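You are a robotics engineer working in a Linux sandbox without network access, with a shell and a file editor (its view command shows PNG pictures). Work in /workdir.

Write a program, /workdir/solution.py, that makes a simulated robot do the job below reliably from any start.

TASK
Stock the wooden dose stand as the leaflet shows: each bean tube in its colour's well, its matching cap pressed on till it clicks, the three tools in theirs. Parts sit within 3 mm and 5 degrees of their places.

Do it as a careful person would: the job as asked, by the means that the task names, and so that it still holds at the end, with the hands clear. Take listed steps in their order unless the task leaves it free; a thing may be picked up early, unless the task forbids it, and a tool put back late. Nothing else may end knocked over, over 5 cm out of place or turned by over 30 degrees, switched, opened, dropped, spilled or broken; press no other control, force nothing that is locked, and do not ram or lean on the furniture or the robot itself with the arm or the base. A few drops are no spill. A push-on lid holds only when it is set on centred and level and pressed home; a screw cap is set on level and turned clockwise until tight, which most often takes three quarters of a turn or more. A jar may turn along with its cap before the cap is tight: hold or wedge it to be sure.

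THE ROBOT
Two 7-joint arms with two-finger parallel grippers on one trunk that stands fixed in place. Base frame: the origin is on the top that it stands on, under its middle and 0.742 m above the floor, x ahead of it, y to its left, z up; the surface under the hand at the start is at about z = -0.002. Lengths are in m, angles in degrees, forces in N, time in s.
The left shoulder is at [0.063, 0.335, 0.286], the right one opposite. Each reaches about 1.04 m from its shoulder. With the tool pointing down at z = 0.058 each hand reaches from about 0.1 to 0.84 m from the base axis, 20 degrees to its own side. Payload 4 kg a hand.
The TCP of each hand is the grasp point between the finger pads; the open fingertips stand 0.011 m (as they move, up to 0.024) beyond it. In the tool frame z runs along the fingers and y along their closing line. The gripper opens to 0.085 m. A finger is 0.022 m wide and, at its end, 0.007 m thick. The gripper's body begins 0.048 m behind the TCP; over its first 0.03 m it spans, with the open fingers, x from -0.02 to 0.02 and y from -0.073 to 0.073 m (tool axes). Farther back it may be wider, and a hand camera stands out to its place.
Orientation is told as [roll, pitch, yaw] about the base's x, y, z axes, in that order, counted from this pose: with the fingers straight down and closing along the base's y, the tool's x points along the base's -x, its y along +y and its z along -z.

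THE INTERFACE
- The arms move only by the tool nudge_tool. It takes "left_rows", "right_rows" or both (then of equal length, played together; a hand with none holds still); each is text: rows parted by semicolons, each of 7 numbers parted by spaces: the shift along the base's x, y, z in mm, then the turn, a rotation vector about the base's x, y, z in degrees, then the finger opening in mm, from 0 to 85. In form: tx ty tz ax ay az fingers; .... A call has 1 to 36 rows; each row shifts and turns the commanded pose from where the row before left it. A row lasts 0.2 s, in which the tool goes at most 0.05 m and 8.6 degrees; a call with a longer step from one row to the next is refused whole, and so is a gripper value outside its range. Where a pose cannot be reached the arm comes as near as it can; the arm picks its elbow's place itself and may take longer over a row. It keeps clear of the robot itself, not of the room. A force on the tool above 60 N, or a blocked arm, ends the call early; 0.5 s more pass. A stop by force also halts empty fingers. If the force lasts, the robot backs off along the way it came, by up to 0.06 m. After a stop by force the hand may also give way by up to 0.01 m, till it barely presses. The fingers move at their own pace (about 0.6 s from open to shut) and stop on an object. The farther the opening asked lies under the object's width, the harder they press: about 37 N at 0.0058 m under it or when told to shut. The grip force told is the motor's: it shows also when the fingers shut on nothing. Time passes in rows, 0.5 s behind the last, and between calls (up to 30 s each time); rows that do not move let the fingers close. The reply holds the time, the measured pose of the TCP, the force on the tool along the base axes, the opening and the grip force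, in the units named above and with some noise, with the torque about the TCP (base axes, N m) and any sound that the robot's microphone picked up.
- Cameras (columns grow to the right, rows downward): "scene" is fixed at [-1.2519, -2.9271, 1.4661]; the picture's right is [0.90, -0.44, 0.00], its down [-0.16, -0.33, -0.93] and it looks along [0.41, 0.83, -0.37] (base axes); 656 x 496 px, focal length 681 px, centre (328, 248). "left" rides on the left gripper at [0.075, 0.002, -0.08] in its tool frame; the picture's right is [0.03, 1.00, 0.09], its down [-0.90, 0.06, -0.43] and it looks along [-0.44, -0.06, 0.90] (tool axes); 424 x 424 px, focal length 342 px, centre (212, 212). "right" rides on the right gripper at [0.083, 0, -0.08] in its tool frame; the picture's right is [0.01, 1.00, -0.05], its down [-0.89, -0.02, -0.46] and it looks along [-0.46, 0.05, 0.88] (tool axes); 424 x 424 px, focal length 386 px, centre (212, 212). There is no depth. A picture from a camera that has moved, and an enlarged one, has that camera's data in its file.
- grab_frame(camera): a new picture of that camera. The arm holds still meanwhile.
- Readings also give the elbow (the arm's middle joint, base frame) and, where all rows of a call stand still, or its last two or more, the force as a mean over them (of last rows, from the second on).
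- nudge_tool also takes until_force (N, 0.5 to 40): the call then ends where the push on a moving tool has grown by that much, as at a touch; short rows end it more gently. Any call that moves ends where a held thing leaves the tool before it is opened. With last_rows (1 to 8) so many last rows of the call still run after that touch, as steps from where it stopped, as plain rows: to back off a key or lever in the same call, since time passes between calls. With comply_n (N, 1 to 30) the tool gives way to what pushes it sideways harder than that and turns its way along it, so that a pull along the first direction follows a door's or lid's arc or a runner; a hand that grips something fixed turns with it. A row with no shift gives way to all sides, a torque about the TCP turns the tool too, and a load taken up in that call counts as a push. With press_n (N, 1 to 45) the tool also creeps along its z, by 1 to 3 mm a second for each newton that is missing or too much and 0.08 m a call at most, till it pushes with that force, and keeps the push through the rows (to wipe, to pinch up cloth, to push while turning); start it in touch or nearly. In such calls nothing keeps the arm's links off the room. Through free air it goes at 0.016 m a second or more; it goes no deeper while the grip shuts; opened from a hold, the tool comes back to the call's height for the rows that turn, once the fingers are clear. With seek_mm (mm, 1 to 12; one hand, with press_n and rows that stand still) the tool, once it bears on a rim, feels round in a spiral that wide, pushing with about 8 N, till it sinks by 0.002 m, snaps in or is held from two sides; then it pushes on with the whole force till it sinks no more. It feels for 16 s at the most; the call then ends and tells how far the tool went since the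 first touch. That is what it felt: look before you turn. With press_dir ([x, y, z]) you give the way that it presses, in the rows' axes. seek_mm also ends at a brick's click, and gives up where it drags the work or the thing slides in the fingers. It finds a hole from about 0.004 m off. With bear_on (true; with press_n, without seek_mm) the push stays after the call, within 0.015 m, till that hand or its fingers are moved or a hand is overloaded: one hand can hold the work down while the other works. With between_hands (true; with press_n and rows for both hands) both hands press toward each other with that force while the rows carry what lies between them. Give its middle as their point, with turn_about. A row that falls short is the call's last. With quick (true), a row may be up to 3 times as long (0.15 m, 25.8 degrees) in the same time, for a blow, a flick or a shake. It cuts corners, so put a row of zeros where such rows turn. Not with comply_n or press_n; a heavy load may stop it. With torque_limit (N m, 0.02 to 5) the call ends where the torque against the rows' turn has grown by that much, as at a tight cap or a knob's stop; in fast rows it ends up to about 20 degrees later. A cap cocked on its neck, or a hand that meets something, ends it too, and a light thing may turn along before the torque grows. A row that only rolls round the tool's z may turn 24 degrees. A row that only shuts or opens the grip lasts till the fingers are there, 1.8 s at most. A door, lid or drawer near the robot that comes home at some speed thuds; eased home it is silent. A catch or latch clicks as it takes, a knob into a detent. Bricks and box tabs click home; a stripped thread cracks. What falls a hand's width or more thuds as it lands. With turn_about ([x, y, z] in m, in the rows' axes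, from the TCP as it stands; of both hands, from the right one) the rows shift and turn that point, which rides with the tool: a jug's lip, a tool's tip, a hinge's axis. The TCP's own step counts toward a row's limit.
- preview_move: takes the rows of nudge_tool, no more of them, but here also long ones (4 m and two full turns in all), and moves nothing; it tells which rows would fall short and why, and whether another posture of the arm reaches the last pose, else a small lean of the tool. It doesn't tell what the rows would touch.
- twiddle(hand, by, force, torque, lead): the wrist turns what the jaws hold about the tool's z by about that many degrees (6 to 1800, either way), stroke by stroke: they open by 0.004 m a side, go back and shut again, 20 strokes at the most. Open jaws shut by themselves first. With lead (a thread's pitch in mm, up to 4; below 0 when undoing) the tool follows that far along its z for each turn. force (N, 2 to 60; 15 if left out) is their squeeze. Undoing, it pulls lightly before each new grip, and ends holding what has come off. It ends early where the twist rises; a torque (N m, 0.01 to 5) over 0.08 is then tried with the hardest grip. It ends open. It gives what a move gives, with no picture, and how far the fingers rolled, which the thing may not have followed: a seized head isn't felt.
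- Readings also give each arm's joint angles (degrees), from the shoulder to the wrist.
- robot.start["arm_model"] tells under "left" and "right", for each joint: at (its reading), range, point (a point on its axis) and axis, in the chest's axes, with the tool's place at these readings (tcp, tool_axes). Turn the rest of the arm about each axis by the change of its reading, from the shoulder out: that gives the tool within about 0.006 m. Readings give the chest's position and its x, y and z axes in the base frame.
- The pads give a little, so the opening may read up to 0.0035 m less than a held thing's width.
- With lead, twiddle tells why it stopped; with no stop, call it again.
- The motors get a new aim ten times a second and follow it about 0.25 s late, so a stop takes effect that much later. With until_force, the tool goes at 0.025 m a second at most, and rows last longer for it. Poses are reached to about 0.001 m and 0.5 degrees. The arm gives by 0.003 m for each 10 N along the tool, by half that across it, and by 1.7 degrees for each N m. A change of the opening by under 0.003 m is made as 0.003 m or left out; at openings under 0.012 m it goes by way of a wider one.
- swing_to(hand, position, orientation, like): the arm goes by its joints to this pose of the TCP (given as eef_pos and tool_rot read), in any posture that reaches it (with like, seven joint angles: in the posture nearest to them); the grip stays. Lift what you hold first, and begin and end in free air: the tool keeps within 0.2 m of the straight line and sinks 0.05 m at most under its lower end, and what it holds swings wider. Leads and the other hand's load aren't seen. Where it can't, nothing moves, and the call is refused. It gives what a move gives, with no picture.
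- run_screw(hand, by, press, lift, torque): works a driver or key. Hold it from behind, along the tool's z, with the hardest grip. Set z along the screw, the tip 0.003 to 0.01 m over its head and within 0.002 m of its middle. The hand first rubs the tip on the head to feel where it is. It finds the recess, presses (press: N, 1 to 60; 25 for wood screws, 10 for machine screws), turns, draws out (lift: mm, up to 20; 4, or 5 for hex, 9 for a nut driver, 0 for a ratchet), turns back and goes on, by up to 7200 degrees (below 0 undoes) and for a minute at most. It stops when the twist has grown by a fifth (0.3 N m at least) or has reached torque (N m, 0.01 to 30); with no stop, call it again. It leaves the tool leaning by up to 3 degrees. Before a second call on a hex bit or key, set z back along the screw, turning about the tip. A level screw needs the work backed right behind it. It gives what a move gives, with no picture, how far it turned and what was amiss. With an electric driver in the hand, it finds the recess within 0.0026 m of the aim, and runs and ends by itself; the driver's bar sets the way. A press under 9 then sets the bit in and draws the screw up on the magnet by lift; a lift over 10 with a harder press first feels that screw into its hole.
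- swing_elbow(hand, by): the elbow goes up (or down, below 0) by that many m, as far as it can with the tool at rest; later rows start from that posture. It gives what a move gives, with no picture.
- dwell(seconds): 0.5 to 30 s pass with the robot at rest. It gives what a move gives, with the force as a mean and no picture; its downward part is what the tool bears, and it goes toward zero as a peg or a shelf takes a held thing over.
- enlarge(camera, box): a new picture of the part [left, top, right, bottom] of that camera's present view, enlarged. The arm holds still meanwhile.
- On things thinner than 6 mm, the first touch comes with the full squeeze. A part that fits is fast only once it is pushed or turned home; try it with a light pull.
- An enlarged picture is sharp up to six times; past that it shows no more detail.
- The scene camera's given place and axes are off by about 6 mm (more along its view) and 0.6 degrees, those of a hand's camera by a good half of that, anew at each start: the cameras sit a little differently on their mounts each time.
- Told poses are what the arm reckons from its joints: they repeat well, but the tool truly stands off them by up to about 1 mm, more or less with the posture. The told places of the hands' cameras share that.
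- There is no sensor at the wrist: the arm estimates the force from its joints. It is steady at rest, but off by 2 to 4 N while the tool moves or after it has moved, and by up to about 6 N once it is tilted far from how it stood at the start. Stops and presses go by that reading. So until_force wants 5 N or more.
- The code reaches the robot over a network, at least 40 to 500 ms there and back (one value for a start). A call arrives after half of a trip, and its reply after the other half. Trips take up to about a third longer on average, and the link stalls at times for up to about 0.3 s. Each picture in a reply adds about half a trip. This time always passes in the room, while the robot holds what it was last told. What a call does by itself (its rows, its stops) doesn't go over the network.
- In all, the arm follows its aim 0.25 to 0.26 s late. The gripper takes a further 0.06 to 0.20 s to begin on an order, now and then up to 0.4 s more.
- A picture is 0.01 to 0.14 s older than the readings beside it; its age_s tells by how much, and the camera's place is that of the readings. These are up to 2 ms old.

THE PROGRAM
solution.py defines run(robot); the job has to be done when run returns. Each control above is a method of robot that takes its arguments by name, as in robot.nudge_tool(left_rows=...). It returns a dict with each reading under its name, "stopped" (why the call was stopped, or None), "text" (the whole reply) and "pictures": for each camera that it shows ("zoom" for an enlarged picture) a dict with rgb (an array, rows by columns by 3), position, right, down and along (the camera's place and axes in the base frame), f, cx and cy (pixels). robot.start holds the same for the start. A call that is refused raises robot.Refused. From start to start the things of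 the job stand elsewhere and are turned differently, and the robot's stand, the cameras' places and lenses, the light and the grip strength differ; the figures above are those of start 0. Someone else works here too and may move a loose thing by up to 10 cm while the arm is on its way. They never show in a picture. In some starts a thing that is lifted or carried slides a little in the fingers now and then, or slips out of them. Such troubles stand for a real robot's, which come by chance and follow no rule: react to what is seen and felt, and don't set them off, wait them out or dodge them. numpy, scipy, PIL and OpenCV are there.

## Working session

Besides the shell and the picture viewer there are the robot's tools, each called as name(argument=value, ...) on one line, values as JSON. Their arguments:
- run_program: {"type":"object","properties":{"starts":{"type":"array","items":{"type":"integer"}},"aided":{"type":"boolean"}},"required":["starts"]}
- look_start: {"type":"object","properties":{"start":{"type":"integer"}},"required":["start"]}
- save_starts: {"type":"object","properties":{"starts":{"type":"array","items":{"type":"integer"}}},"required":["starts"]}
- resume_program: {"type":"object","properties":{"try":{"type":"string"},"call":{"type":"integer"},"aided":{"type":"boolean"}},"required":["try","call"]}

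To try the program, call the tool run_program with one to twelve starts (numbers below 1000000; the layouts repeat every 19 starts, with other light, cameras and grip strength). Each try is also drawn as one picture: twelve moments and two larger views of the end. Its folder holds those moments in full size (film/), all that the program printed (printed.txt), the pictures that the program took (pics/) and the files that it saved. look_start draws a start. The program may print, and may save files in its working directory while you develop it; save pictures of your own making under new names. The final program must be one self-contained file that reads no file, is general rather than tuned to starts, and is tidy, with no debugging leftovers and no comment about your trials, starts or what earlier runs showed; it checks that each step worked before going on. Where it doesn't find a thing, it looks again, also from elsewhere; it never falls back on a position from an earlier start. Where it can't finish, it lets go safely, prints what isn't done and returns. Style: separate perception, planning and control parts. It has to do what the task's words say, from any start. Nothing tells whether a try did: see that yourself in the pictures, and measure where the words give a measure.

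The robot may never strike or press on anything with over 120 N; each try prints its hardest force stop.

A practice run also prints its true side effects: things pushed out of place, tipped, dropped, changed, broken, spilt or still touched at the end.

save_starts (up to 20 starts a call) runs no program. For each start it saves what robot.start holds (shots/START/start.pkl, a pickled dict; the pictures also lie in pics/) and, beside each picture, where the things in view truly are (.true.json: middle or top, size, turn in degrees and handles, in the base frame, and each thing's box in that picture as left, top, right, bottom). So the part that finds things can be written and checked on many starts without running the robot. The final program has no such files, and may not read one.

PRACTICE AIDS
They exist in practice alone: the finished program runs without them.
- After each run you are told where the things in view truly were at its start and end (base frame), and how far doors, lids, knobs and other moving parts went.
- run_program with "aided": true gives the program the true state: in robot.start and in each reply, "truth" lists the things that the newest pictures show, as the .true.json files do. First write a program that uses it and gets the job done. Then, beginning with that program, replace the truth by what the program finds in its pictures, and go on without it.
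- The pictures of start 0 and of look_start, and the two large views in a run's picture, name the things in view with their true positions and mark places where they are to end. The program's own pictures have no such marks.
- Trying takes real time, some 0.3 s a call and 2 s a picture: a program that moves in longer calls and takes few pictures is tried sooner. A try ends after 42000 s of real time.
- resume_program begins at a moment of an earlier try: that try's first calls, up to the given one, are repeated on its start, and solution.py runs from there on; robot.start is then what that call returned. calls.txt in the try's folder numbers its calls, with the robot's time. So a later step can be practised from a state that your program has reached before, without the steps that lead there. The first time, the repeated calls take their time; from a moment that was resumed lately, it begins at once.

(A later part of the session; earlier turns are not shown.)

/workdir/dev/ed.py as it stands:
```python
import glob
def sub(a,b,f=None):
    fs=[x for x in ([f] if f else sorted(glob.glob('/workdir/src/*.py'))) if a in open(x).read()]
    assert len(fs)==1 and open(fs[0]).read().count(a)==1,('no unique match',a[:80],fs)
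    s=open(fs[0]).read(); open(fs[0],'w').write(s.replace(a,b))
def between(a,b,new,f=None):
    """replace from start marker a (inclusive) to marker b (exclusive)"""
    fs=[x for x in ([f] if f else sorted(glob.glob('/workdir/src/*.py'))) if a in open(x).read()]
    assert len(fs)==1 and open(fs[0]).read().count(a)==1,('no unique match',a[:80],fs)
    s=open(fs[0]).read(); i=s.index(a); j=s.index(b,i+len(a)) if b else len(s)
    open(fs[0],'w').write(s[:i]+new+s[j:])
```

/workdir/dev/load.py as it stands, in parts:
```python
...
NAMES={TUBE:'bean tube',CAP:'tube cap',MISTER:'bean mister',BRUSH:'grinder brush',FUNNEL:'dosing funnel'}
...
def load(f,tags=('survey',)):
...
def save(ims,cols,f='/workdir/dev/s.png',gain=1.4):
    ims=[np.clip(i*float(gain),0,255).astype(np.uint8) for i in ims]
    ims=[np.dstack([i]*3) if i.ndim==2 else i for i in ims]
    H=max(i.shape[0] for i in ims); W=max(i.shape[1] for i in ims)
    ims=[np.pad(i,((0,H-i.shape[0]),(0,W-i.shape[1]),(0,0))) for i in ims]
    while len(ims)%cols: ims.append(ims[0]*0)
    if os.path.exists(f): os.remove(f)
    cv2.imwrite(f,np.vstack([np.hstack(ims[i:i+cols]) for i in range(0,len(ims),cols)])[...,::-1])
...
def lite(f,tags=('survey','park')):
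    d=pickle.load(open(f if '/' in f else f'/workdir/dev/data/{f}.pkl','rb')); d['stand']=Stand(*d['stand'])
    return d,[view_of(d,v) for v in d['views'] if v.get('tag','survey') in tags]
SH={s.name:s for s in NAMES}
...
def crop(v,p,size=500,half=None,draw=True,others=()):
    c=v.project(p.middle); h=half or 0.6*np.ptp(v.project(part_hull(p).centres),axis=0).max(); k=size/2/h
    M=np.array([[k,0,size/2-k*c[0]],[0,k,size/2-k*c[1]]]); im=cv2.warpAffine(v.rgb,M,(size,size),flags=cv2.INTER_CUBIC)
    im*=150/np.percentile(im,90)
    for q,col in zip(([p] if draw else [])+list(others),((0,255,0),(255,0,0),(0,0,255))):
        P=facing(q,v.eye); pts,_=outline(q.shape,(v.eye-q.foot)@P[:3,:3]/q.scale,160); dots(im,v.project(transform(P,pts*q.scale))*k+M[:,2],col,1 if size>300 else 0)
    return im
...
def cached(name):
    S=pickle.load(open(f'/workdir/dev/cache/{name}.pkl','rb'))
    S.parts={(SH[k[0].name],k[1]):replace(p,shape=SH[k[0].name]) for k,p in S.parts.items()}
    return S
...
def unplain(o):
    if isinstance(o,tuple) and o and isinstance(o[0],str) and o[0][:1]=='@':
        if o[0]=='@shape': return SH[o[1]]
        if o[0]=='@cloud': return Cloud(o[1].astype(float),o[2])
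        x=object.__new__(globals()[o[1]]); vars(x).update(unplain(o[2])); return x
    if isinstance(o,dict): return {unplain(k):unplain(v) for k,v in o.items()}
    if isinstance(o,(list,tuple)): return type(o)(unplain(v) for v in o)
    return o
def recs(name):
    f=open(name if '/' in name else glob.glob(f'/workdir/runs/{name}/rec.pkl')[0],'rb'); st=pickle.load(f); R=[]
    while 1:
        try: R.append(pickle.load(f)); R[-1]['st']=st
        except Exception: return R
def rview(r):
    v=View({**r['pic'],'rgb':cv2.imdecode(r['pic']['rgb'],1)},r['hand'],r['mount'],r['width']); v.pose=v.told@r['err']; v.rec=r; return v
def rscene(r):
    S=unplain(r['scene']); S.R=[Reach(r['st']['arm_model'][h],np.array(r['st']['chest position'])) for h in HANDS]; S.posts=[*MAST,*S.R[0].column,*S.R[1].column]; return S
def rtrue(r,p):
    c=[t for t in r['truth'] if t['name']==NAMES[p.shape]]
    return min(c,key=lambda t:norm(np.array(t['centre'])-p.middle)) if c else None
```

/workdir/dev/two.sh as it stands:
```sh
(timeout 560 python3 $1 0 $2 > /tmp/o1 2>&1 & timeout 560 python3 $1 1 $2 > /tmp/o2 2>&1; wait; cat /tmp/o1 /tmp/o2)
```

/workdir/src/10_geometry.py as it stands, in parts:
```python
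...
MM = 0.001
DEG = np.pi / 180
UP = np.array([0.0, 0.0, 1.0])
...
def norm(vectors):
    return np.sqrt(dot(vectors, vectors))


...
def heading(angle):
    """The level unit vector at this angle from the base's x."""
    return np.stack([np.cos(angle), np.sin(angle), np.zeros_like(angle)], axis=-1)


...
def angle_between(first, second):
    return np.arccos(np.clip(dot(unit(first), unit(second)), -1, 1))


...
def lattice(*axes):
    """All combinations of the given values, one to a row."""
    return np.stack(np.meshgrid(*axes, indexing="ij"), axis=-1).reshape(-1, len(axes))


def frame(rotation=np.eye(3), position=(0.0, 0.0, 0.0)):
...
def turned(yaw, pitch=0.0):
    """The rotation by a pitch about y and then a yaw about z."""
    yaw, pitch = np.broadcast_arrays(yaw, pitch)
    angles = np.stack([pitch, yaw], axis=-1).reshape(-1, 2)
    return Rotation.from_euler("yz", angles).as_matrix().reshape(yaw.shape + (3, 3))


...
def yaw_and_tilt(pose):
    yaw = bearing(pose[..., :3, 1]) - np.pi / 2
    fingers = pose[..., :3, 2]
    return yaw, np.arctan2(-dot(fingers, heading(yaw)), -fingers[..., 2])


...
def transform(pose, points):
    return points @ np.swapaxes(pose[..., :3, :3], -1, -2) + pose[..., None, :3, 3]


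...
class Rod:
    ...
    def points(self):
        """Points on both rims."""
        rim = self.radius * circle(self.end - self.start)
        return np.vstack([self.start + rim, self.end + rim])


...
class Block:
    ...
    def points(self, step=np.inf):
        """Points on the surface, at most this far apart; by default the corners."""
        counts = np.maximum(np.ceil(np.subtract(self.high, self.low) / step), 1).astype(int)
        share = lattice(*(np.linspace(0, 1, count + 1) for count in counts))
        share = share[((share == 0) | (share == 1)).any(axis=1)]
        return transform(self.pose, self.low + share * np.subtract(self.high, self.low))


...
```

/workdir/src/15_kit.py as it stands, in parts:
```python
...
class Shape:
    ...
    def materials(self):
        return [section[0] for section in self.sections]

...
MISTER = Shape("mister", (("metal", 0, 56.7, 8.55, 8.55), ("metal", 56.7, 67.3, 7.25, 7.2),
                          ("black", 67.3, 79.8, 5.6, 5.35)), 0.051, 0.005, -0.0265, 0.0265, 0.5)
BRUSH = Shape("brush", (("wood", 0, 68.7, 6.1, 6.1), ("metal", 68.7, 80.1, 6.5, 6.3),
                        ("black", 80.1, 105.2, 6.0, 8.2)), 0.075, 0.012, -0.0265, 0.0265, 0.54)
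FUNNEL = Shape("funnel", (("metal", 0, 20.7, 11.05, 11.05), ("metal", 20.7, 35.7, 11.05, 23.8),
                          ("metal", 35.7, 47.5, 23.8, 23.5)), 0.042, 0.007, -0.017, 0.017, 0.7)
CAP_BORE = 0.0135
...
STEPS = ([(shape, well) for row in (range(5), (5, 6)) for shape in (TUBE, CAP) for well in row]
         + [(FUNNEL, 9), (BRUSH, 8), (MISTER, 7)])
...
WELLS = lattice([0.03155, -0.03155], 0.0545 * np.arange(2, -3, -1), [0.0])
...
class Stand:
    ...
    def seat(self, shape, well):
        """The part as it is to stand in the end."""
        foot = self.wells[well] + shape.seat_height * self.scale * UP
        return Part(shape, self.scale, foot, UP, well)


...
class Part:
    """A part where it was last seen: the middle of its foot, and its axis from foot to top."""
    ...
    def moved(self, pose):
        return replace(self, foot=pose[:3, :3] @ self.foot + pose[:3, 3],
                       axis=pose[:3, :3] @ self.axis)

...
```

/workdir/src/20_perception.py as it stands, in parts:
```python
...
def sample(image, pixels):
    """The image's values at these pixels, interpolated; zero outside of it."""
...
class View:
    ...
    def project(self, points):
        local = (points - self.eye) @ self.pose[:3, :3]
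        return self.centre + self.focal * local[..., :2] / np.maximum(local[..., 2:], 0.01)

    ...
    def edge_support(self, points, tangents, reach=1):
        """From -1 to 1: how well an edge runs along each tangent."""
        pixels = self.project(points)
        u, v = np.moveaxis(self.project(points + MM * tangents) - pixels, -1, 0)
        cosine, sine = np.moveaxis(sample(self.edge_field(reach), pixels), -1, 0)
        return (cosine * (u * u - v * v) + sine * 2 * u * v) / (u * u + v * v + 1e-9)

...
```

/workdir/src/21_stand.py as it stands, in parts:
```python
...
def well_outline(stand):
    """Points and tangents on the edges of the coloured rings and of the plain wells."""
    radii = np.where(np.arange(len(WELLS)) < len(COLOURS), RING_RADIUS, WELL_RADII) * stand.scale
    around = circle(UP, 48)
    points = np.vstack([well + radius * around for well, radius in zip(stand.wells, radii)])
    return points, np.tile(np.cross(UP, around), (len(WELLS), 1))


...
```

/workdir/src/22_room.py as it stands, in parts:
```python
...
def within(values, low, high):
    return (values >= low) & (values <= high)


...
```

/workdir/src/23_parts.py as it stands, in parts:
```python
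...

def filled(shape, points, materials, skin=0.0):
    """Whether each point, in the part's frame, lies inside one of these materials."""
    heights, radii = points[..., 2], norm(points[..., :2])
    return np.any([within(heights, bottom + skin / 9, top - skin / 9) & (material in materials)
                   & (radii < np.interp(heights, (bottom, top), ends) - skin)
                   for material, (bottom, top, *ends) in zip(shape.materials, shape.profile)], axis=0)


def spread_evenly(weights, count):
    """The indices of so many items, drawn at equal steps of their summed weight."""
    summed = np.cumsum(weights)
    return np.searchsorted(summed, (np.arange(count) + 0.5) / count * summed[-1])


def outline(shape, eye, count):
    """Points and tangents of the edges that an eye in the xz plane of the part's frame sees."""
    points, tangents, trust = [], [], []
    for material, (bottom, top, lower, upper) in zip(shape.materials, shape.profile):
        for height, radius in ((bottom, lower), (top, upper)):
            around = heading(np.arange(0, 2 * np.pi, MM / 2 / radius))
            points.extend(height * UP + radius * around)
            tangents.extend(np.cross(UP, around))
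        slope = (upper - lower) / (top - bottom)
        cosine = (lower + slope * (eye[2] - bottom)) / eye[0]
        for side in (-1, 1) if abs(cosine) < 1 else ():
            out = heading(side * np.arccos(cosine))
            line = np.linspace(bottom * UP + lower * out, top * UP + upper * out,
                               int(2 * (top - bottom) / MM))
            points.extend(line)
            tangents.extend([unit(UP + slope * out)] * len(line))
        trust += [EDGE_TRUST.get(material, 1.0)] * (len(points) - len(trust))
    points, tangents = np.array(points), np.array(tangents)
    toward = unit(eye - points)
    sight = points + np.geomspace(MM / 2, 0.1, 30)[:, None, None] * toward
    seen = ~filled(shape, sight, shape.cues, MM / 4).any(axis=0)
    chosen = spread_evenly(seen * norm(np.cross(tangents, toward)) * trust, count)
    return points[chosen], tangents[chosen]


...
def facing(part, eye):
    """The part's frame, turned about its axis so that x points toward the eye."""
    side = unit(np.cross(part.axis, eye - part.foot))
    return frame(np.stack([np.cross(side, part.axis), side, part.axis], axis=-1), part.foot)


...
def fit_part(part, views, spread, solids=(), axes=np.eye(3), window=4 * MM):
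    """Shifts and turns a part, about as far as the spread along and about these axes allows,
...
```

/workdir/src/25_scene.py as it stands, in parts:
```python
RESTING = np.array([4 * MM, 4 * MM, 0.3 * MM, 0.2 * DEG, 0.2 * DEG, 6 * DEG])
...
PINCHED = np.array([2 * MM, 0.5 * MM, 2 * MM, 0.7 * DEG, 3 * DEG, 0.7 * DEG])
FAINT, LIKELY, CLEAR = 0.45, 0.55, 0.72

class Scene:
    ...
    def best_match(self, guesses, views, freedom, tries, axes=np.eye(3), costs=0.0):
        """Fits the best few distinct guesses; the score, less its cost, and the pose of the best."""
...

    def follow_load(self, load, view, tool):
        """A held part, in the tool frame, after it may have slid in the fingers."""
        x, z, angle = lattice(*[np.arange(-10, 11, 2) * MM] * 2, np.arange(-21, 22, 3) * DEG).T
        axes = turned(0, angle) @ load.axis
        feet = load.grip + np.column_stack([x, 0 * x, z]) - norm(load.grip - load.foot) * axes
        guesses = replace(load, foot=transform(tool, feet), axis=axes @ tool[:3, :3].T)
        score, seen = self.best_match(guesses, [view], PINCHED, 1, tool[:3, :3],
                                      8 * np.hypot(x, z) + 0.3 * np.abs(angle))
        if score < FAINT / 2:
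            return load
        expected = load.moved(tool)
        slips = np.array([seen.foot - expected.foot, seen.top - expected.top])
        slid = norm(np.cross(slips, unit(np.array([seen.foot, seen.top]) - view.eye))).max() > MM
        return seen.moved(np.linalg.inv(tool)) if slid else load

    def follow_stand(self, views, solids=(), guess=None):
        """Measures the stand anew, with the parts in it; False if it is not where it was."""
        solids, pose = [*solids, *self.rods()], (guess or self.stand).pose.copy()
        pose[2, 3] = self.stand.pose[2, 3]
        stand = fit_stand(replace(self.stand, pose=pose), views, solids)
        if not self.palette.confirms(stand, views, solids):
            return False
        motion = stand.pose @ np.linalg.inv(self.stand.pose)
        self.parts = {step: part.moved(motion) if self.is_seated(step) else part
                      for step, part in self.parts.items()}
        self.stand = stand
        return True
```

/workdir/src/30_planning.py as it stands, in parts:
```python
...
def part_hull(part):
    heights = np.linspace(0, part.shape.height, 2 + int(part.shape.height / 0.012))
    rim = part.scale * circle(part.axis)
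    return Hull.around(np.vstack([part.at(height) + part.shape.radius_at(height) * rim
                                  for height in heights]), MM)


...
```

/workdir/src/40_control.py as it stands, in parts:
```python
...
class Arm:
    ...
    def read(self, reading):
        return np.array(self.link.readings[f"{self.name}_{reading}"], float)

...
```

View /workdir/dev/s.png

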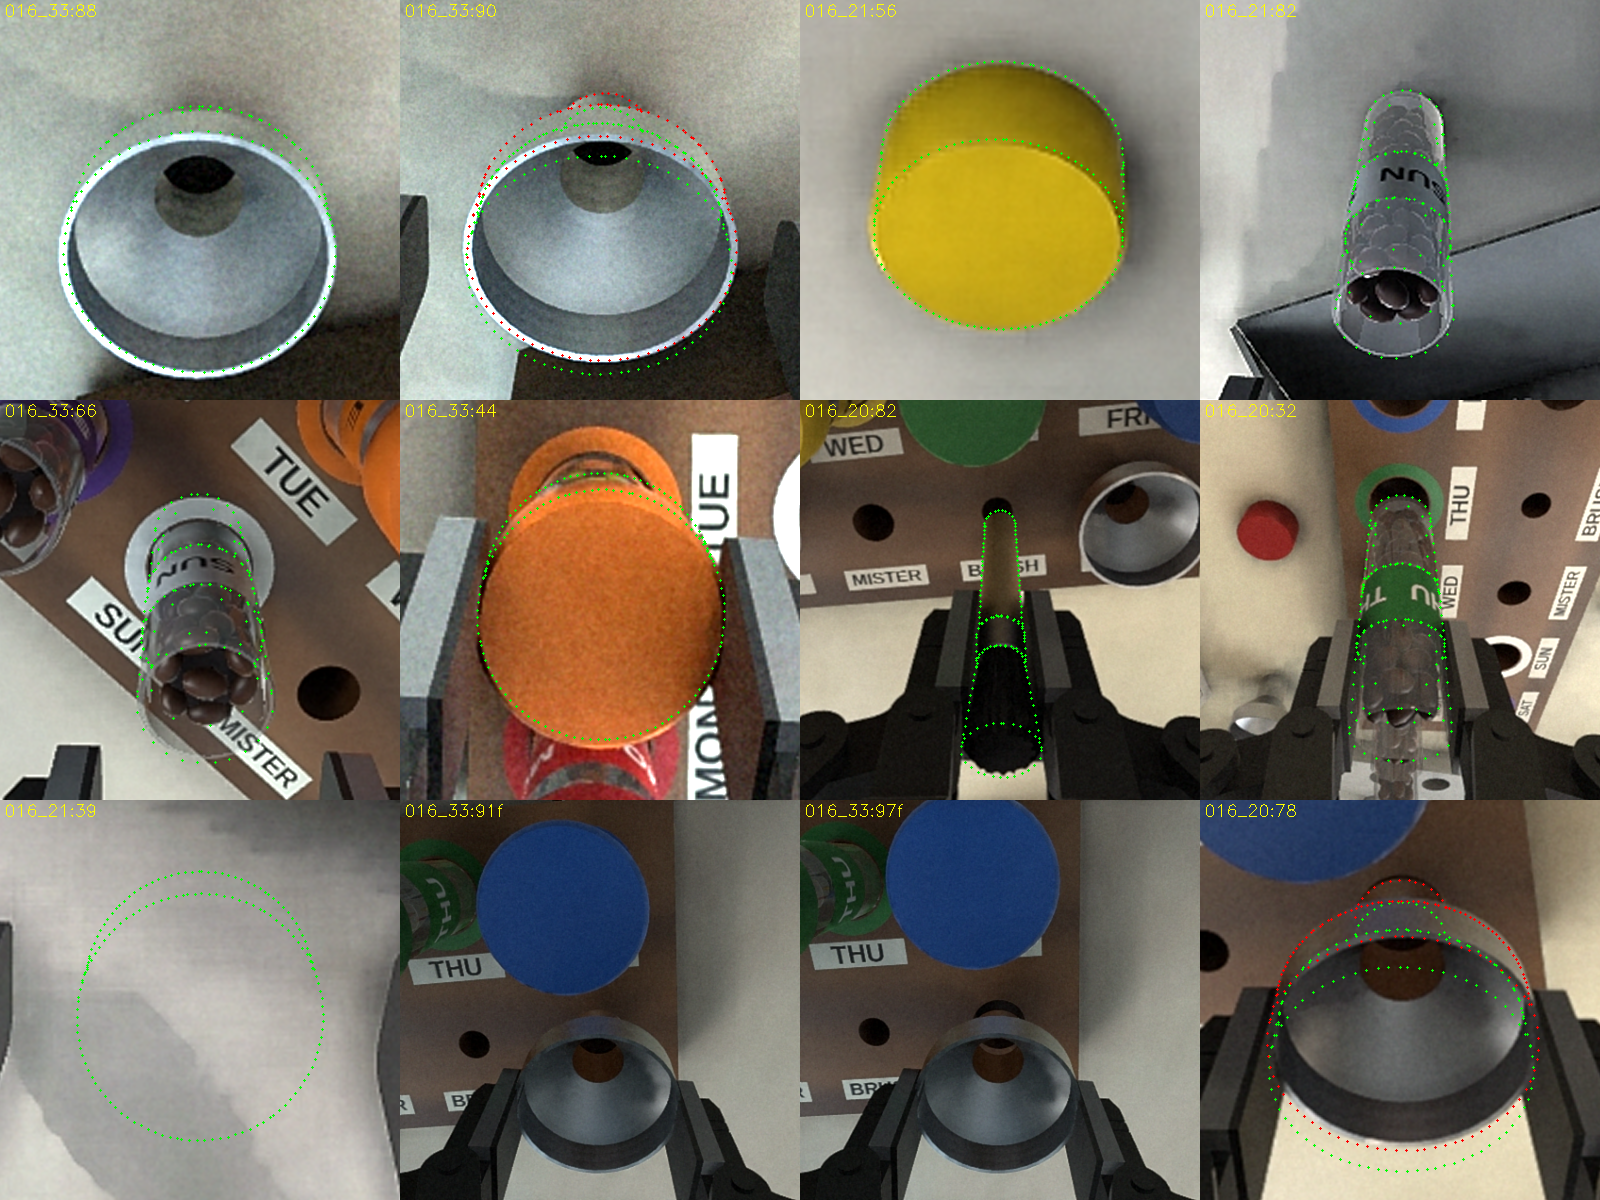

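```bash
cd /workdir && python3 - <<'E'
exec(open('/workdir/dev/ed.py').read())
sub('''                          ("metal", 35.7, 47.5, 23.8, 23.5)), 0.042''','''                          ("metal", 35.7, 47.5, 23.8, 23.8), ("hollow", 0, 20.7, 9.6, 9.6),
                          ("hollow", 20.7, 35.7, 9.6, 22.1), ("hollow", 35.7, 47.5, 22.1, 22.1)),
               0.042''')
between('def filled(shape','def spread_evenly','''def filled(shape, points, materials, skin=0.0):
    """Whether each point, in the part's frame, lies inside one of these materials."""
    heights, radii = points[..., 2], norm(points[..., :2])

    def inside(chosen, inset):
        return np.any([within(heights, bottom + inset / 9, top - inset / 9) & (material in chosen)
                       & (radii < np.interp(heights, (bottom, top), ends) - inset)
                       for material, (bottom, top, *ends) in zip(shape.materials, shape.profile)], 0)

    return inside(materials, skin) & ~inside(["hollow"], -skin)


''')
sub('''        for side in (-1, 1) if abs(cosine) < 1 else ():''','''        for side in (-1, 1) if abs(cosine) < 1 and material != "hollow" else ():''')
E
cat > /tmp/t.py <<'E'
exec(open('/workdir/dev/load.py').read())
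ims=[]; obs=[]
for n in ('013_0','014_20','014_28','014_32','014_33','014_34'):
    d,V=lite(n,('funnel9 hover','funnel9 down','funnel9 after'))
    for v in V:
        t=[t for t in v.rec['truth'] if t['name']==NAMES[FUNNEL]]
        if not t or t[0]['tilt']>0: continue
        t=t[0]; p=Part(FUNNEL,d['stand'].scale,np.r_[t['centre'][:2],d['stand'].table_height if 'after' not in v.rec['tag'] else d['stand'].seat(FUNNEL,9).foot[2]],UP,9)
        q=fit_part(p,[v],RESTING,[d['stand'].block],window=2*MM); print(n,((q.foot-p.foot)@v.rec['pose'][:3,:3]/MM).round(1),end=' ')
        ims.append(crop(v,q,400))
save(ims[:8],4,gain=1.2)
E
python3 /tmp/t.py
```

```text
013_0 [-0.9  0.3  0.1] 013_0 [-0.4  0.1 -0. ] 013_0 [-0.   0.9 -0.2] 014_20 [ 0.   0.8 -0.2] 014_20 [ 0.2  0.7 -0.1] 014_20 [-0.2  0.2 -0.2] 014_28 [-0.8 -0.4  0.1] 014_28 [-0.6 -0.3  0. ] 014_32 [-0.5 -0.4 -0.2] 014_32 [-0.4 -0.1 -0.3] 014_32 [ 0.3  0.5 -0.2] 014_33 [ 0.3  0.  -0.3] 014_33 [ 0.2  0.1 -0.3] 014_33 [ 0.4 -0.1 -0.2] 014_34 [ 0.2 -0.  -0.2] 014_34 [ 0.6  0.2 -0.2] 014_34 [ 0.2 -0.4 -0.2] 
```

View /workdir/dev/s.png

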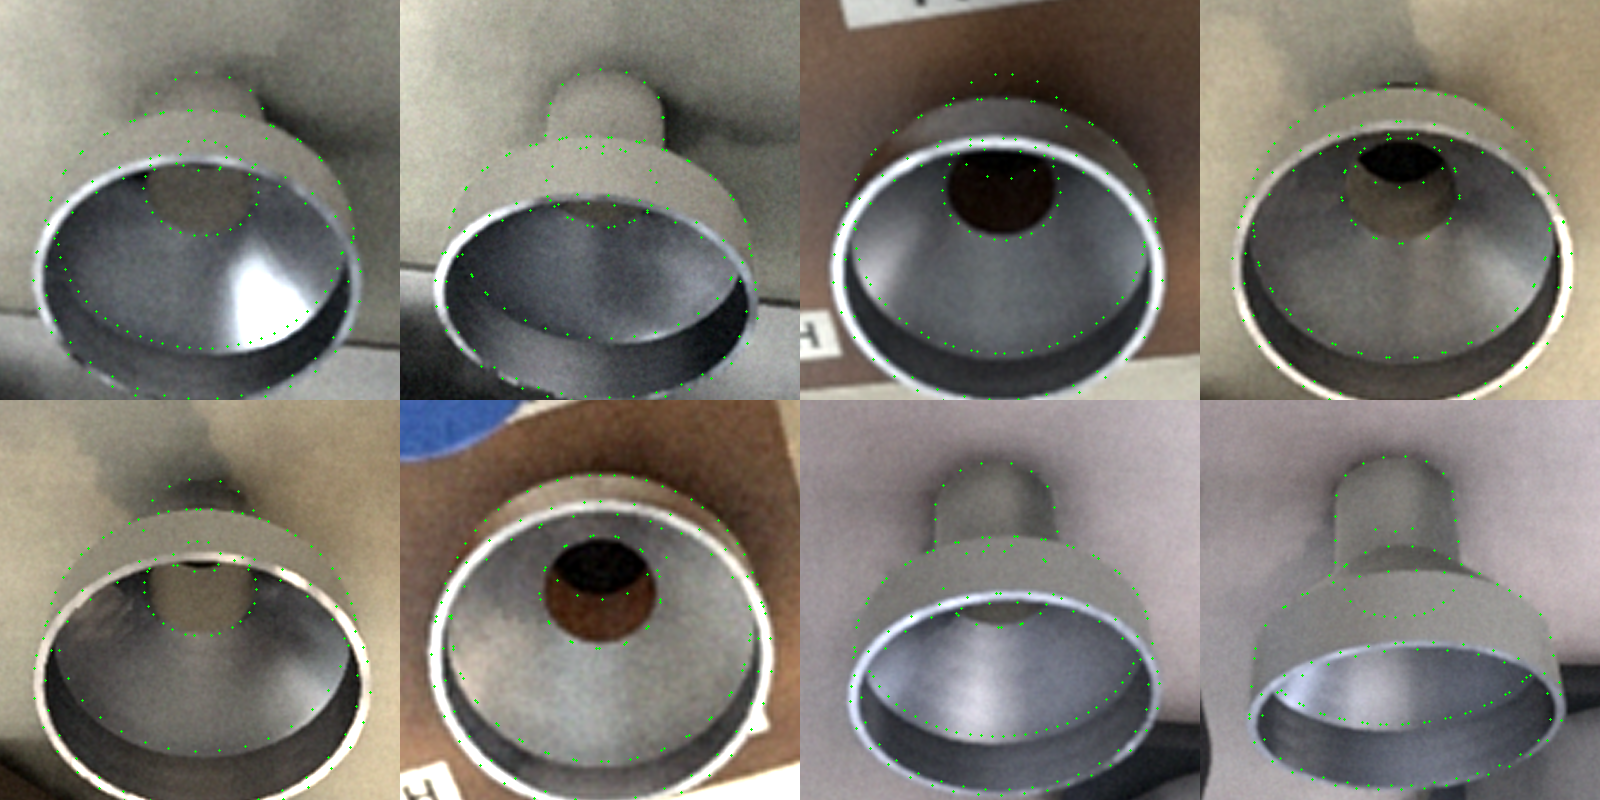

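```bash
cd /workdir && python3 - <<'E'
exec(open('/workdir/dev/ed.py').read())
sub('''("hollow", 0, 20.7, 9.6, 9.6),
                          ("hollow", 20.7, 35.7, 9.6, 22.1), ("hollow", 35.7, 47.5, 22.1, 22.1)),''','''("hollow", 0, 20.7, 9.3, 9.3),
                          ("hollow", 20.7, 36.6, 9.3, 22.1), ("hollow", 36.6, 47.5, 22.1, 22.1)),''')
sub("np.geomspace(MM / 2, 0.1, 30)[:, None, None] * toward","np.r_[0.5:45:0.9, 45:100:8][:, None, None] * MM * toward")
sub("np.arange(0, 2 * np.pi, MM / 2 / radius)","np.arange(0, 2 * np.pi, MM / radius)")
sub("int(2 * (top - bottom) / MM))","int((top - bottom) / MM))")
between('    def follow_load(self','    def follow_stand','''    def follow_load(self, part, view, yaw, felt=False):
        """A held part after it may have slid between the pads; its height may have been felt."""
        span = np.arange(-9, 10, 1.5) * MM
        x, z, angle = lattice(span, [0.0] if felt else span, np.arange(-15, 16, 2.5) * DEG).T
        axes = turned(yaw)
        leaning = axes @ turned(0, angle) @ axes.T @ part.axis
        feet = part.grip + np.column_stack([x, 0 * x, z]) @ axes.T - norm(part.grip - part.foot) * leaning
        costs = SLC[0] + (x ** 2 + z ** 2) / (SLC[1] * MM) ** 2 + (angle / (SLC[2] * DEG)) ** 2
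        freedom = PINCHED * (1, 1, 0.1 if felt else 1, 1, 1, 1)
        score, seen = max(self.best_match(part[None], [view], freedom, 1, axes),
                          self.best_match(replace(part, foot=feet, axis=leaning), [view], freedom, 1,
                                          axes, costs), key=lambda match: match[0])
        return seen if score > FAINT else part

''')
sub('FAINT, LIKELY, CLEAR','SLC = [0.08, 20, 25]\nFAINT, LIKELY, CLEAR')
E
cat > dev/inhand.py <<'E'
exec(open('/workdir/dev/load.py').read())
def cases():
    for f in sorted(glob.glob('/workdir/runs/016*/rec.pkl')):
        R=recs(f)[:130]
        for a,r in zip(R,R[1:]):
            if r['load'] is None or not a['tag'].endswith('fetch'): continue
            p=unplain(r['load']).moved(r['pose']); t=rtrue(r,p)
            if t['tilt']>1: continue
            if norm(t['centre']-p.middle)>1.7*MM: p.foot=p.foot+t['centre']-p.middle
            yield rscene(r),rview(r),p,r['pose']
    for n in ('013_0','014_20','014_21','014_28','014_32','014_33','014_34'):
        S=cached(n); S.parts={}; d,V=lite(n,[f'{s.name}{w} over' for s,w in STEPS if w>4 or w==1])
        for v in V:
            tag=v.rec['tag'].split()[0]; p=Part(SH[tag[:-1]],S.stand.scale,v.rec['pose'][:3,3]-0.05*UP*(tag[0]!='c'),UP,int(tag[-1])); t=rtrue(v.rec,p)
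            if t and t['tilt']<=1: p.foot=p.foot+t['centre']-p.middle; yield S,v,p,v.rec['pose']
exec(sys.argv[2].split('|')[int(sys.argv[1])])
rng=np.random.default_rng(0); E={}
for S,v,p,T in cases():
    yaw=yaw_and_tilt(T)[0]; A=turned(yaw)
    for k in range(4):
        d=(rng.uniform(2,6)*heading(rng.uniform(0,7))[[0,2,1]]*MM if k else 0*UP)*(1,1,k<3); a=rng.uniform(-6,6)*DEG*(k>0); Rm=A@turned(0,a)@A.T
        b=p.moved(frame(Rm,p.grip-Rm@p.grip+A@d)); q=S.follow_load(b,v,yaw,k==3)
        E.setdefault((p.shape.name,['none','slid','slid','felt'][k]),[]).append([*((q.foot-p.foot)@A/MM),angle_between(q.axis,p.axis)/DEG])
for s in SH:
    print(s.ljust(6),len(E[s,'none']),*[f"{k} {np.sqrt(np.mean(np.square(E[s,k]),0)).round(1)} {np.abs(E[s,k]).max(0).round(1)}" for k in ('none','slid','felt')])
E
time sh dev/two.sh dev/inhand.py 'pass|PINCHED=np.array([MM,0.2*MM,0.3*MM,0.2*DEG,DEG,0.2*DEG])'
```

```text
tube   40 none [0.9 0.5 1.  0.8] [2.7 1.  3.2 3.1] slid [2.9 0.5 1.7 2.1] [9.2 1.1 4.4 5.5] felt [2.5 0.6 0.1 1.7] [8.1 1.3 0.4 5.4]
cap    38 none [0.5 0.3 0.8 1.2] [1.8 0.9 2.6 3.8] slid [1.2 0.3 1.5 4.5] [ 4.1  1.   5.2 21.3] felt [1.6 0.3 0.1 2.1] [6.5 0.8 0.2 5.7]
mister 8 none [3.3 0.7 1.4 3.1] [5.7 1.  2.7 5.7] slid [3.1 0.7 2.5 2.6] [6.8 1.6 4.1 6.4] felt [3.9 0.7 0.1 3.1] [6.4 1.  0.2 5.1]
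brush  9 none [1.9 0.4 1.7 1.6] [5.3 0.7 2.9 4.4] slid [3.  0.4 3.1 3. ] [5.  0.7 5.6 5.3] felt [4.3 0.6 0.1 2.6] [6.5 1.  0.2 4.1]
funnel 9 none [0.8 0.4 0.6 0.4] [1.2 0.7 1.  0.8] slid [0.8 0.4 0.9 0.7] [2.5 0.7 3.  2.4] felt [0.8 0.4 0.  0.5] [1.4 0.7 0.1 0.9]
tube   40 none [0.7 0.3 0.3 0.4] [2.1 0.6 1.5 1.6] slid [2.7 0.2 2.1 2. ] [6.4 0.6 5.2 4.9] felt [2.4 0.2 0.1 1.8] [7.7 0.6 0.6 6.9]
cap    38 none [0.4 0.2 0.1 0.8] [1.3 0.5 0.3 1.2] slid [2.  0.1 2.1 2.1] [4.9 0.4 5.2 5.8] felt [1.7 0.1 0.  2.6] [6.5 0.4 0.  5.7]
mister 8 none [2.1 0.2 0.1 1.8] [5.8 0.4 0.2 4.9] slid [3.3 0.2 2.7 2.7] [6.5 0.3 4.8 5.7] felt [4.  0.2 0.1 3.2] [6.4 0.4 0.2 5.2]
brush  9 none [2.1 0.2 0.5 1.5] [6.  0.4 1.3 4.3] slid [3.1 0.2 2.9 3.1] [5.5 0.4 5.8 5.2] felt [4.7 0.3 0.1 2.9] [6.5 0.5 0.2 4.7]
funnel 9 none [0.7 0.2 0.1 0.4] [1.3 0.3 0.2 0.8] slid [1.8 0.1 1.8 1.3] [4.5 0.3 3.3 3. ] felt [0.9 0.2 0.  1.2] [1.5 0.3 0.1 3.5]
real	0m52.662s
user	1m41.529s
sys	0m1.560s
```

```bash
cd /workdir && python3 - <<'E'
exec(open('/workdir/dev/ed.py').read())
between('    def follow_load(self','    def follow_stand','')
sub('SLC = [0.08, 20, 25]\n','')
open('/workdir/src/23_parts.py','a').write('''SLC = [0.08, 25, 30, 1]
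def follow_load(part, view, yaw, felt=False):
    """A held part after it may have slid between the pads, judged by the edges that run round it.
    Its height may have been felt."""
    pose, axes = facing(part, view.eye), turned(yaw)
    points, tangents = outline(part.shape, (view.eye - part.foot) @ pose[:3, :3] / part.scale, 200)
    rims = tangents[:, 2] == 0
    points = (transform(pose, points[rims] * part.scale) - part.grip) @ axes
    tangents = tangents[rims] @ pose[:3, :3].T
    span = np.arange(-7.5, 7.6, 0.75) * MM
    shifts = lattice(span, [0.0], [0.0] if felt else span)
    best = (-np.inf, part)
    for angle in np.arange(-9, 9.1, 0.75) * DEG:
        turn = turned(0, angle)
        places = part.grip + (points @ turn.T + shifts[:, None]) @ axes.T
        slip = np.hypot(norm(shifts) / (SLC[1] * MM), angle / (SLC[2] * DEG))
        scores = view.edge_support(places, tangents, SLC[3]).mean(axis=1) - slip ** 2 - np.minimum(slip, SLC[0])
        if scores.max() > best[0]:
            turn = axes @ turn @ axes.T
            motion = frame(turn, part.grip - turn @ part.grip + axes @ shifts[scores.argmax()])
            best = (scores.max(), part.moved(motion))
    return best[1]


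''')
sub('S.follow_load','follow_load','/workdir/dev/inhand.py')
E
time sh dev/two.sh dev/inhand.py 'pass|SLC=[0.04,40,40,2]'
```

```text
tube   40 none [0.7 0.  0.3 0.3] [2.6 0.  0.8 0.8] slid [1.5 0.  1.8 0.8] [4.4 0.  4.1 2.4] felt [1.2 0.  0.  0.8] [3.  0.  0.1 2.2]
cap    38 none [0.3 0.  0.4 0.3] [0.8 0.  1.5 0.7] slid [2.  0.  2.1 1.9] [ 4.5  0.   4.4 10.2] felt [0.7 0.  0.  2. ] [1.8 0.  0.  5.7]
mister 8 none [0.6 0.  0.5 0.4] [1.5 0.  0.8 0.7] slid [2.8 0.  2.6 2.1] [6.9 0.  4.9 4. ] felt [3.6 0.  0.1 2.8] [6.2 0.  0.2 4.7]
brush  9 none [4.3 0.  1.5 2.5] [7.2 0.  3.  3.7] slid [4.  0.  3.2 4. ] [5.6 0.  6.  6.3] felt [4.6 0.  0.1 3.1] [6.3 0.  0.2 4.5]
funnel 9 none [0.6 0.  0.3 0. ] [0.8 0.  0.8 0. ] slid [0.7 0.  0.9 0.6] [1.6 0.  1.7 1.2] felt [0.8 0.  0.  0.6] [1.3 0.  0.  1. ]
tube   40 none [0.7 0.  0.5 0.3] [3.3 0.  3.  1.5] slid [1.7 0.  2.  1.2] [4.2 0.  4.9 4.1] felt [1.5 0.  0.  1. ] [3.5 0.  0.1 2.5]
cap    38 none [2.3 0.  2.1 0.6] [5.2 0.  4.5 2.3] slid [3.  0.  2.9 1.6] [6.4 0.  6.7 4.7] felt [0.9 0.  0.  2.7] [2.3 0.  0.1 9.5]
mister 8 none [3.5 0.  0.7 2.1] [7.  0.  1.5 4.5] slid [3.5 0.  2.5 2.7] [7.6 0.  4.7 6.4] felt [4.4 0.  0.1 3.2] [6.9 0.  0.2 5.4]
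brush  9 none [4.9 0.  2.4 4.2] [6.1 0.  4.1 6. ] slid [4.5 0.  3.3 4.3] [6.3 0.  5.4 5.7] felt [5.2 0.  0.2 3.5] [7.  0.  0.3 5.3]
funnel 9 none [0.5 0.  0.3 0. ] [0.8 0.  0.8 0. ] slid [1.4 0.  1.3 0.9] [3.4 0.  2.5 1.5] felt [0.9 0.  0.  0.8] [1.5 0.  0.  1.5]
real	0m42.703s
user	1m23.639s
sys	0m0.972s
```

```bash
cd /workdir && cat > /tmp/t.py <<'E'
exec(open('/workdir/dev/inhand.py').read().split('exec(sys.argv')[0])
ims={MISTER:[],BRUSH:[]}
for S,v,p,T in cases():
    if p.shape in ims: ims[p.shape].append(crop(v,p,520,half=0.7*np.ptp(v.project(part_hull(p).centres),axis=0).max(),draw=len(ims[p.shape])==0)[:,160:360])
save(ims[MISTER][:8]+ims[BRUSH][:8],8,gain=1.5)
E
python3 /tmp/t.py
```

```text
(no output)
```

View /workdir/dev/s.png

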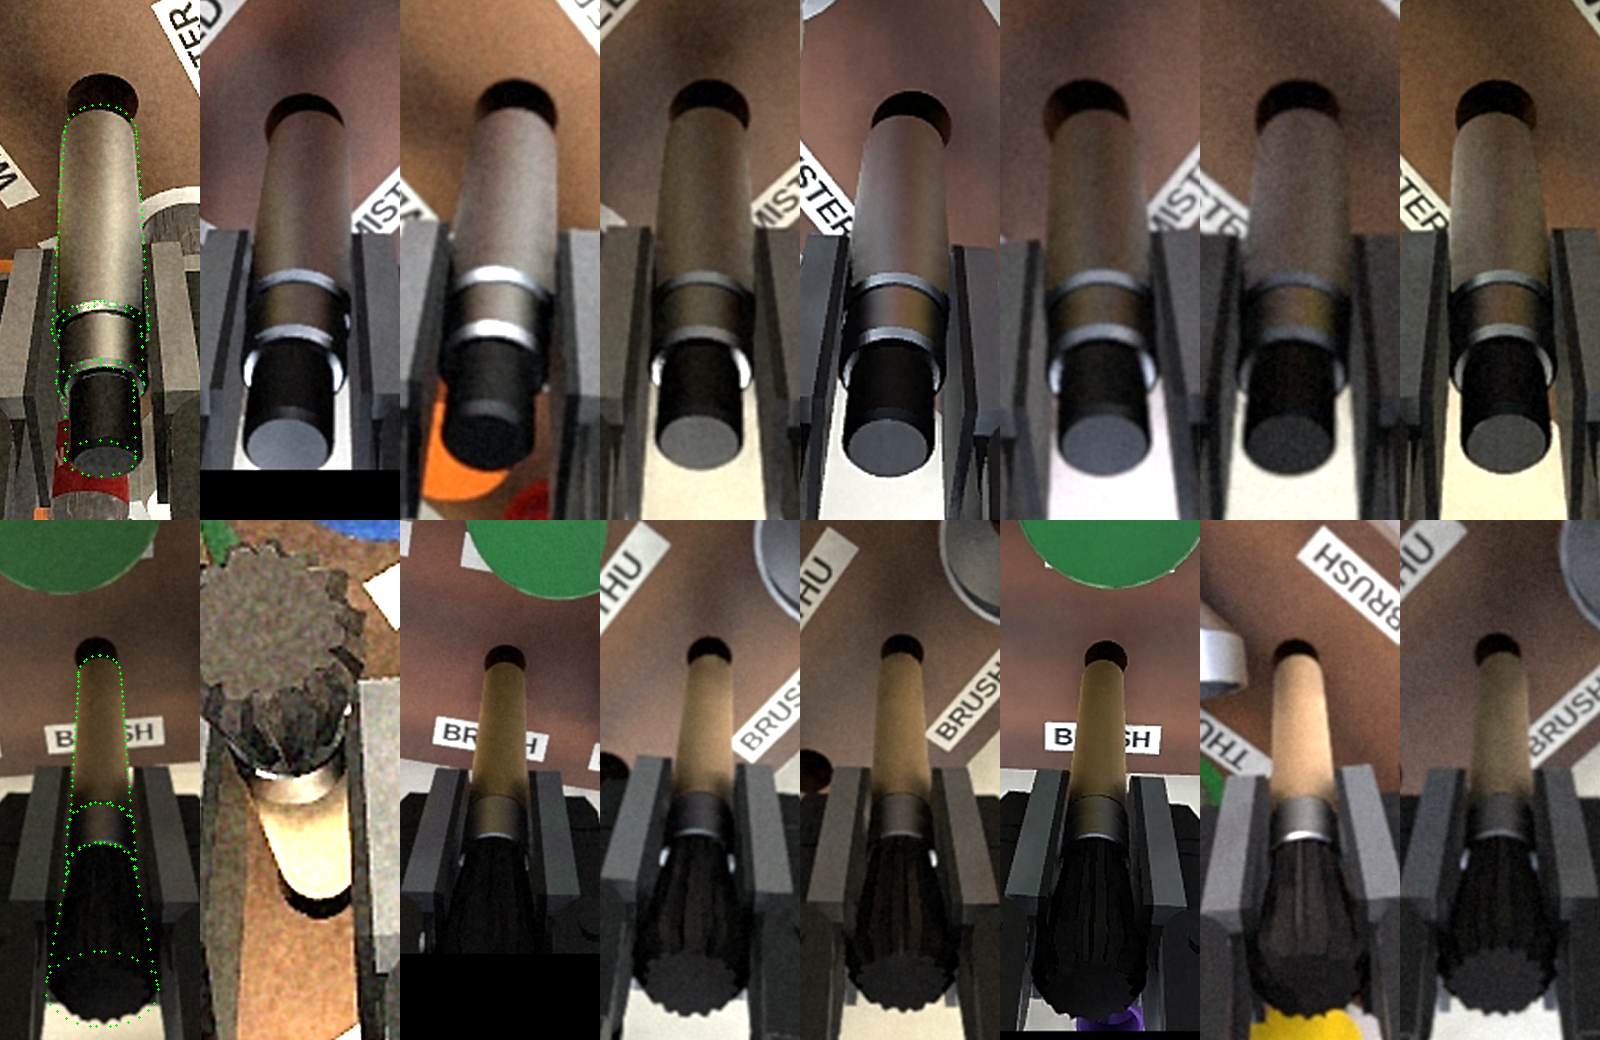

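```bash
cd /workdir && python3 - <<'E'
exec(open('/workdir/dev/ed.py').read())
between('SLC = [0.08, 25, 30, 1]',None,'''SLC = [0.08, 25, 30, 1, 2, 0]
def follow_load(part, view, stand, yaw, felt=False):
    """A held part after it may have slid between the pads, judged by the edges that run round it
    and are not those of the stand behind it. Its height may have been felt."""
    pose, axes = facing(part, view.eye), turned(yaw)
    points, tangents = outline(part.shape, (view.eye - part.foot) @ pose[:3, :3] / part.scale, 200)
    rims = tangents[:, 2] == 0
    weights = 1 + SLC[5] * (points[rims, 2] == 0)
    points = (transform(pose, points[rims] * part.scale) - part.grip) @ axes
    tangents = tangents[rims] @ pose[:3, :3].T
    weights = weights * np.abs(tangents @ axes[:, 1]) ** (SLC[4] if part.shape.height > 0.06 else 0)
    free = np.ones_like(view.open)
    for well in view.project(well_outline(stand)[0]).reshape(len(WELLS), -1, 2):
        cv2.polylines(free, [np.round(well).astype(np.int32)], True, 0.3, 7)
    span = np.arange(-7.5, 7.6, 0.75) * MM
    shifts = lattice(span, [0.0], [0.0] if felt else span)
    best = (-np.inf, part)
    for angle in np.arange(-9, 9.1, 0.75) * DEG:
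        turn = turned(0, angle)
        places = part.grip + (points @ turn.T + shifts[:, None]) @ axes.T
        support = view.edge_support(places, tangents, SLC[3]) * sample(free, view.project(places))
        slip = np.hypot(norm(shifts) / (SLC[1] * MM), angle / (SLC[2] * DEG))
        scores = support @ weights / weights.sum() - slip ** 2 - np.minimum(slip, SLC[0])
        if scores.max() > best[0]:
            turn = axes @ turn @ axes.T
            motion = frame(turn, part.grip - turn @ part.grip + axes @ shifts[scores.argmax()])
            best = (scores.max(), part.moved(motion))
    return best[1]


''')
sub('follow_load(b,v,yaw','follow_load(b,v,S.stand,yaw','/workdir/dev/inhand.py')
E
time sh dev/two.sh dev/inhand.py 'pass|SLC=[0.08,25,30,1,1,2]'
```

```text
tube   40 none [0.6 0.  0.3 0.3] [1.9 0.  0.8 0.8] slid [1.6 0.  1.8 1. ] [4.4 0.  4.6 3.9] felt [1.2 0.  0.  0.8] [3.3 0.  0.1 2.2]
cap    38 none [0.3 0.  0.4 0.3] [0.8 0.  1.5 0.8] slid [1.9 0.  2.  1.8] [4.5 0.  4.4 7.2] felt [0.8 0.  0.  2.2] [1.9 0.  0.1 6.7]
mister 8 none [0.5 0.  0.7 0.4] [1.5 0.  1.5 0.7] slid [1.3 0.  2.7 1.5] [2.8 0.  4.9 3.1] felt [0.8 0.  0.  0.8] [2.  0.  0.  1.6]
brush  9 none [0.8 0.  1.4 0.4] [1.5 0.  3.8 0.8] slid [3.1 0.  3.  3. ] [7.  0.  5.1 7.1] felt [3.4 0.  0.1 2.3] [7.5 0.  0.3 5.3]
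funnel 9 none [0.7 0.  0.3 0.2] [1.3 0.  0.8 0.7] slid [0.8 0.  1.  0.7] [1.6 0.  2.4 1.3] felt [0.9 0.  0.  0.7] [1.3 0.  0.  1. ]
tube   40 none [0.6 0.  0.3 0.3] [1.9 0.  0.8 0.8] slid [2.2 0.  1.8 1.4] [8.9 0.  4.6 5.9] felt [1.5 0.  0.  0.9] [6.  0.  0.1 3. ]
cap    38 none [0.4 0.  0.2 0.2] [0.8 0.  0.8 0.7] slid [2. 0. 2. 2.] [4.5 0.  4.4 6.5] felt [0.8 0.  0.  2.4] [2.1 0.  0.1 6.7]
mister 8 none [0.6 0.  0.5 0.3] [1.5 0.  0.8 0.7] slid [1.4 0.  2.8 1.4] [2.8 0.  5.  3.1] felt [0.7 0.  0.  0.9] [1.3 0.  0.  1.6]
brush  9 none [0.7 0.  1.1 0.4] [1.  0.  3.  0.8] slid [1.1 0.  3.  0.8] [2.2 0.  5.5 1.4] felt [2.2 0.  0.1 1.8] [6.3 0.  0.1 3.5]
funnel 9 none [0.6 0.  0.4 0.2] [1.3 0.  0.8 0.7] slid [0.7 0.  0.9 0.6] [1.6 0.  2.4 1.3] felt [0.9 0.  0.  0.6] [1.3 0.  0.  1. ]
real	0m55.938s
user	1m49.739s
sys	0m1.055s
```

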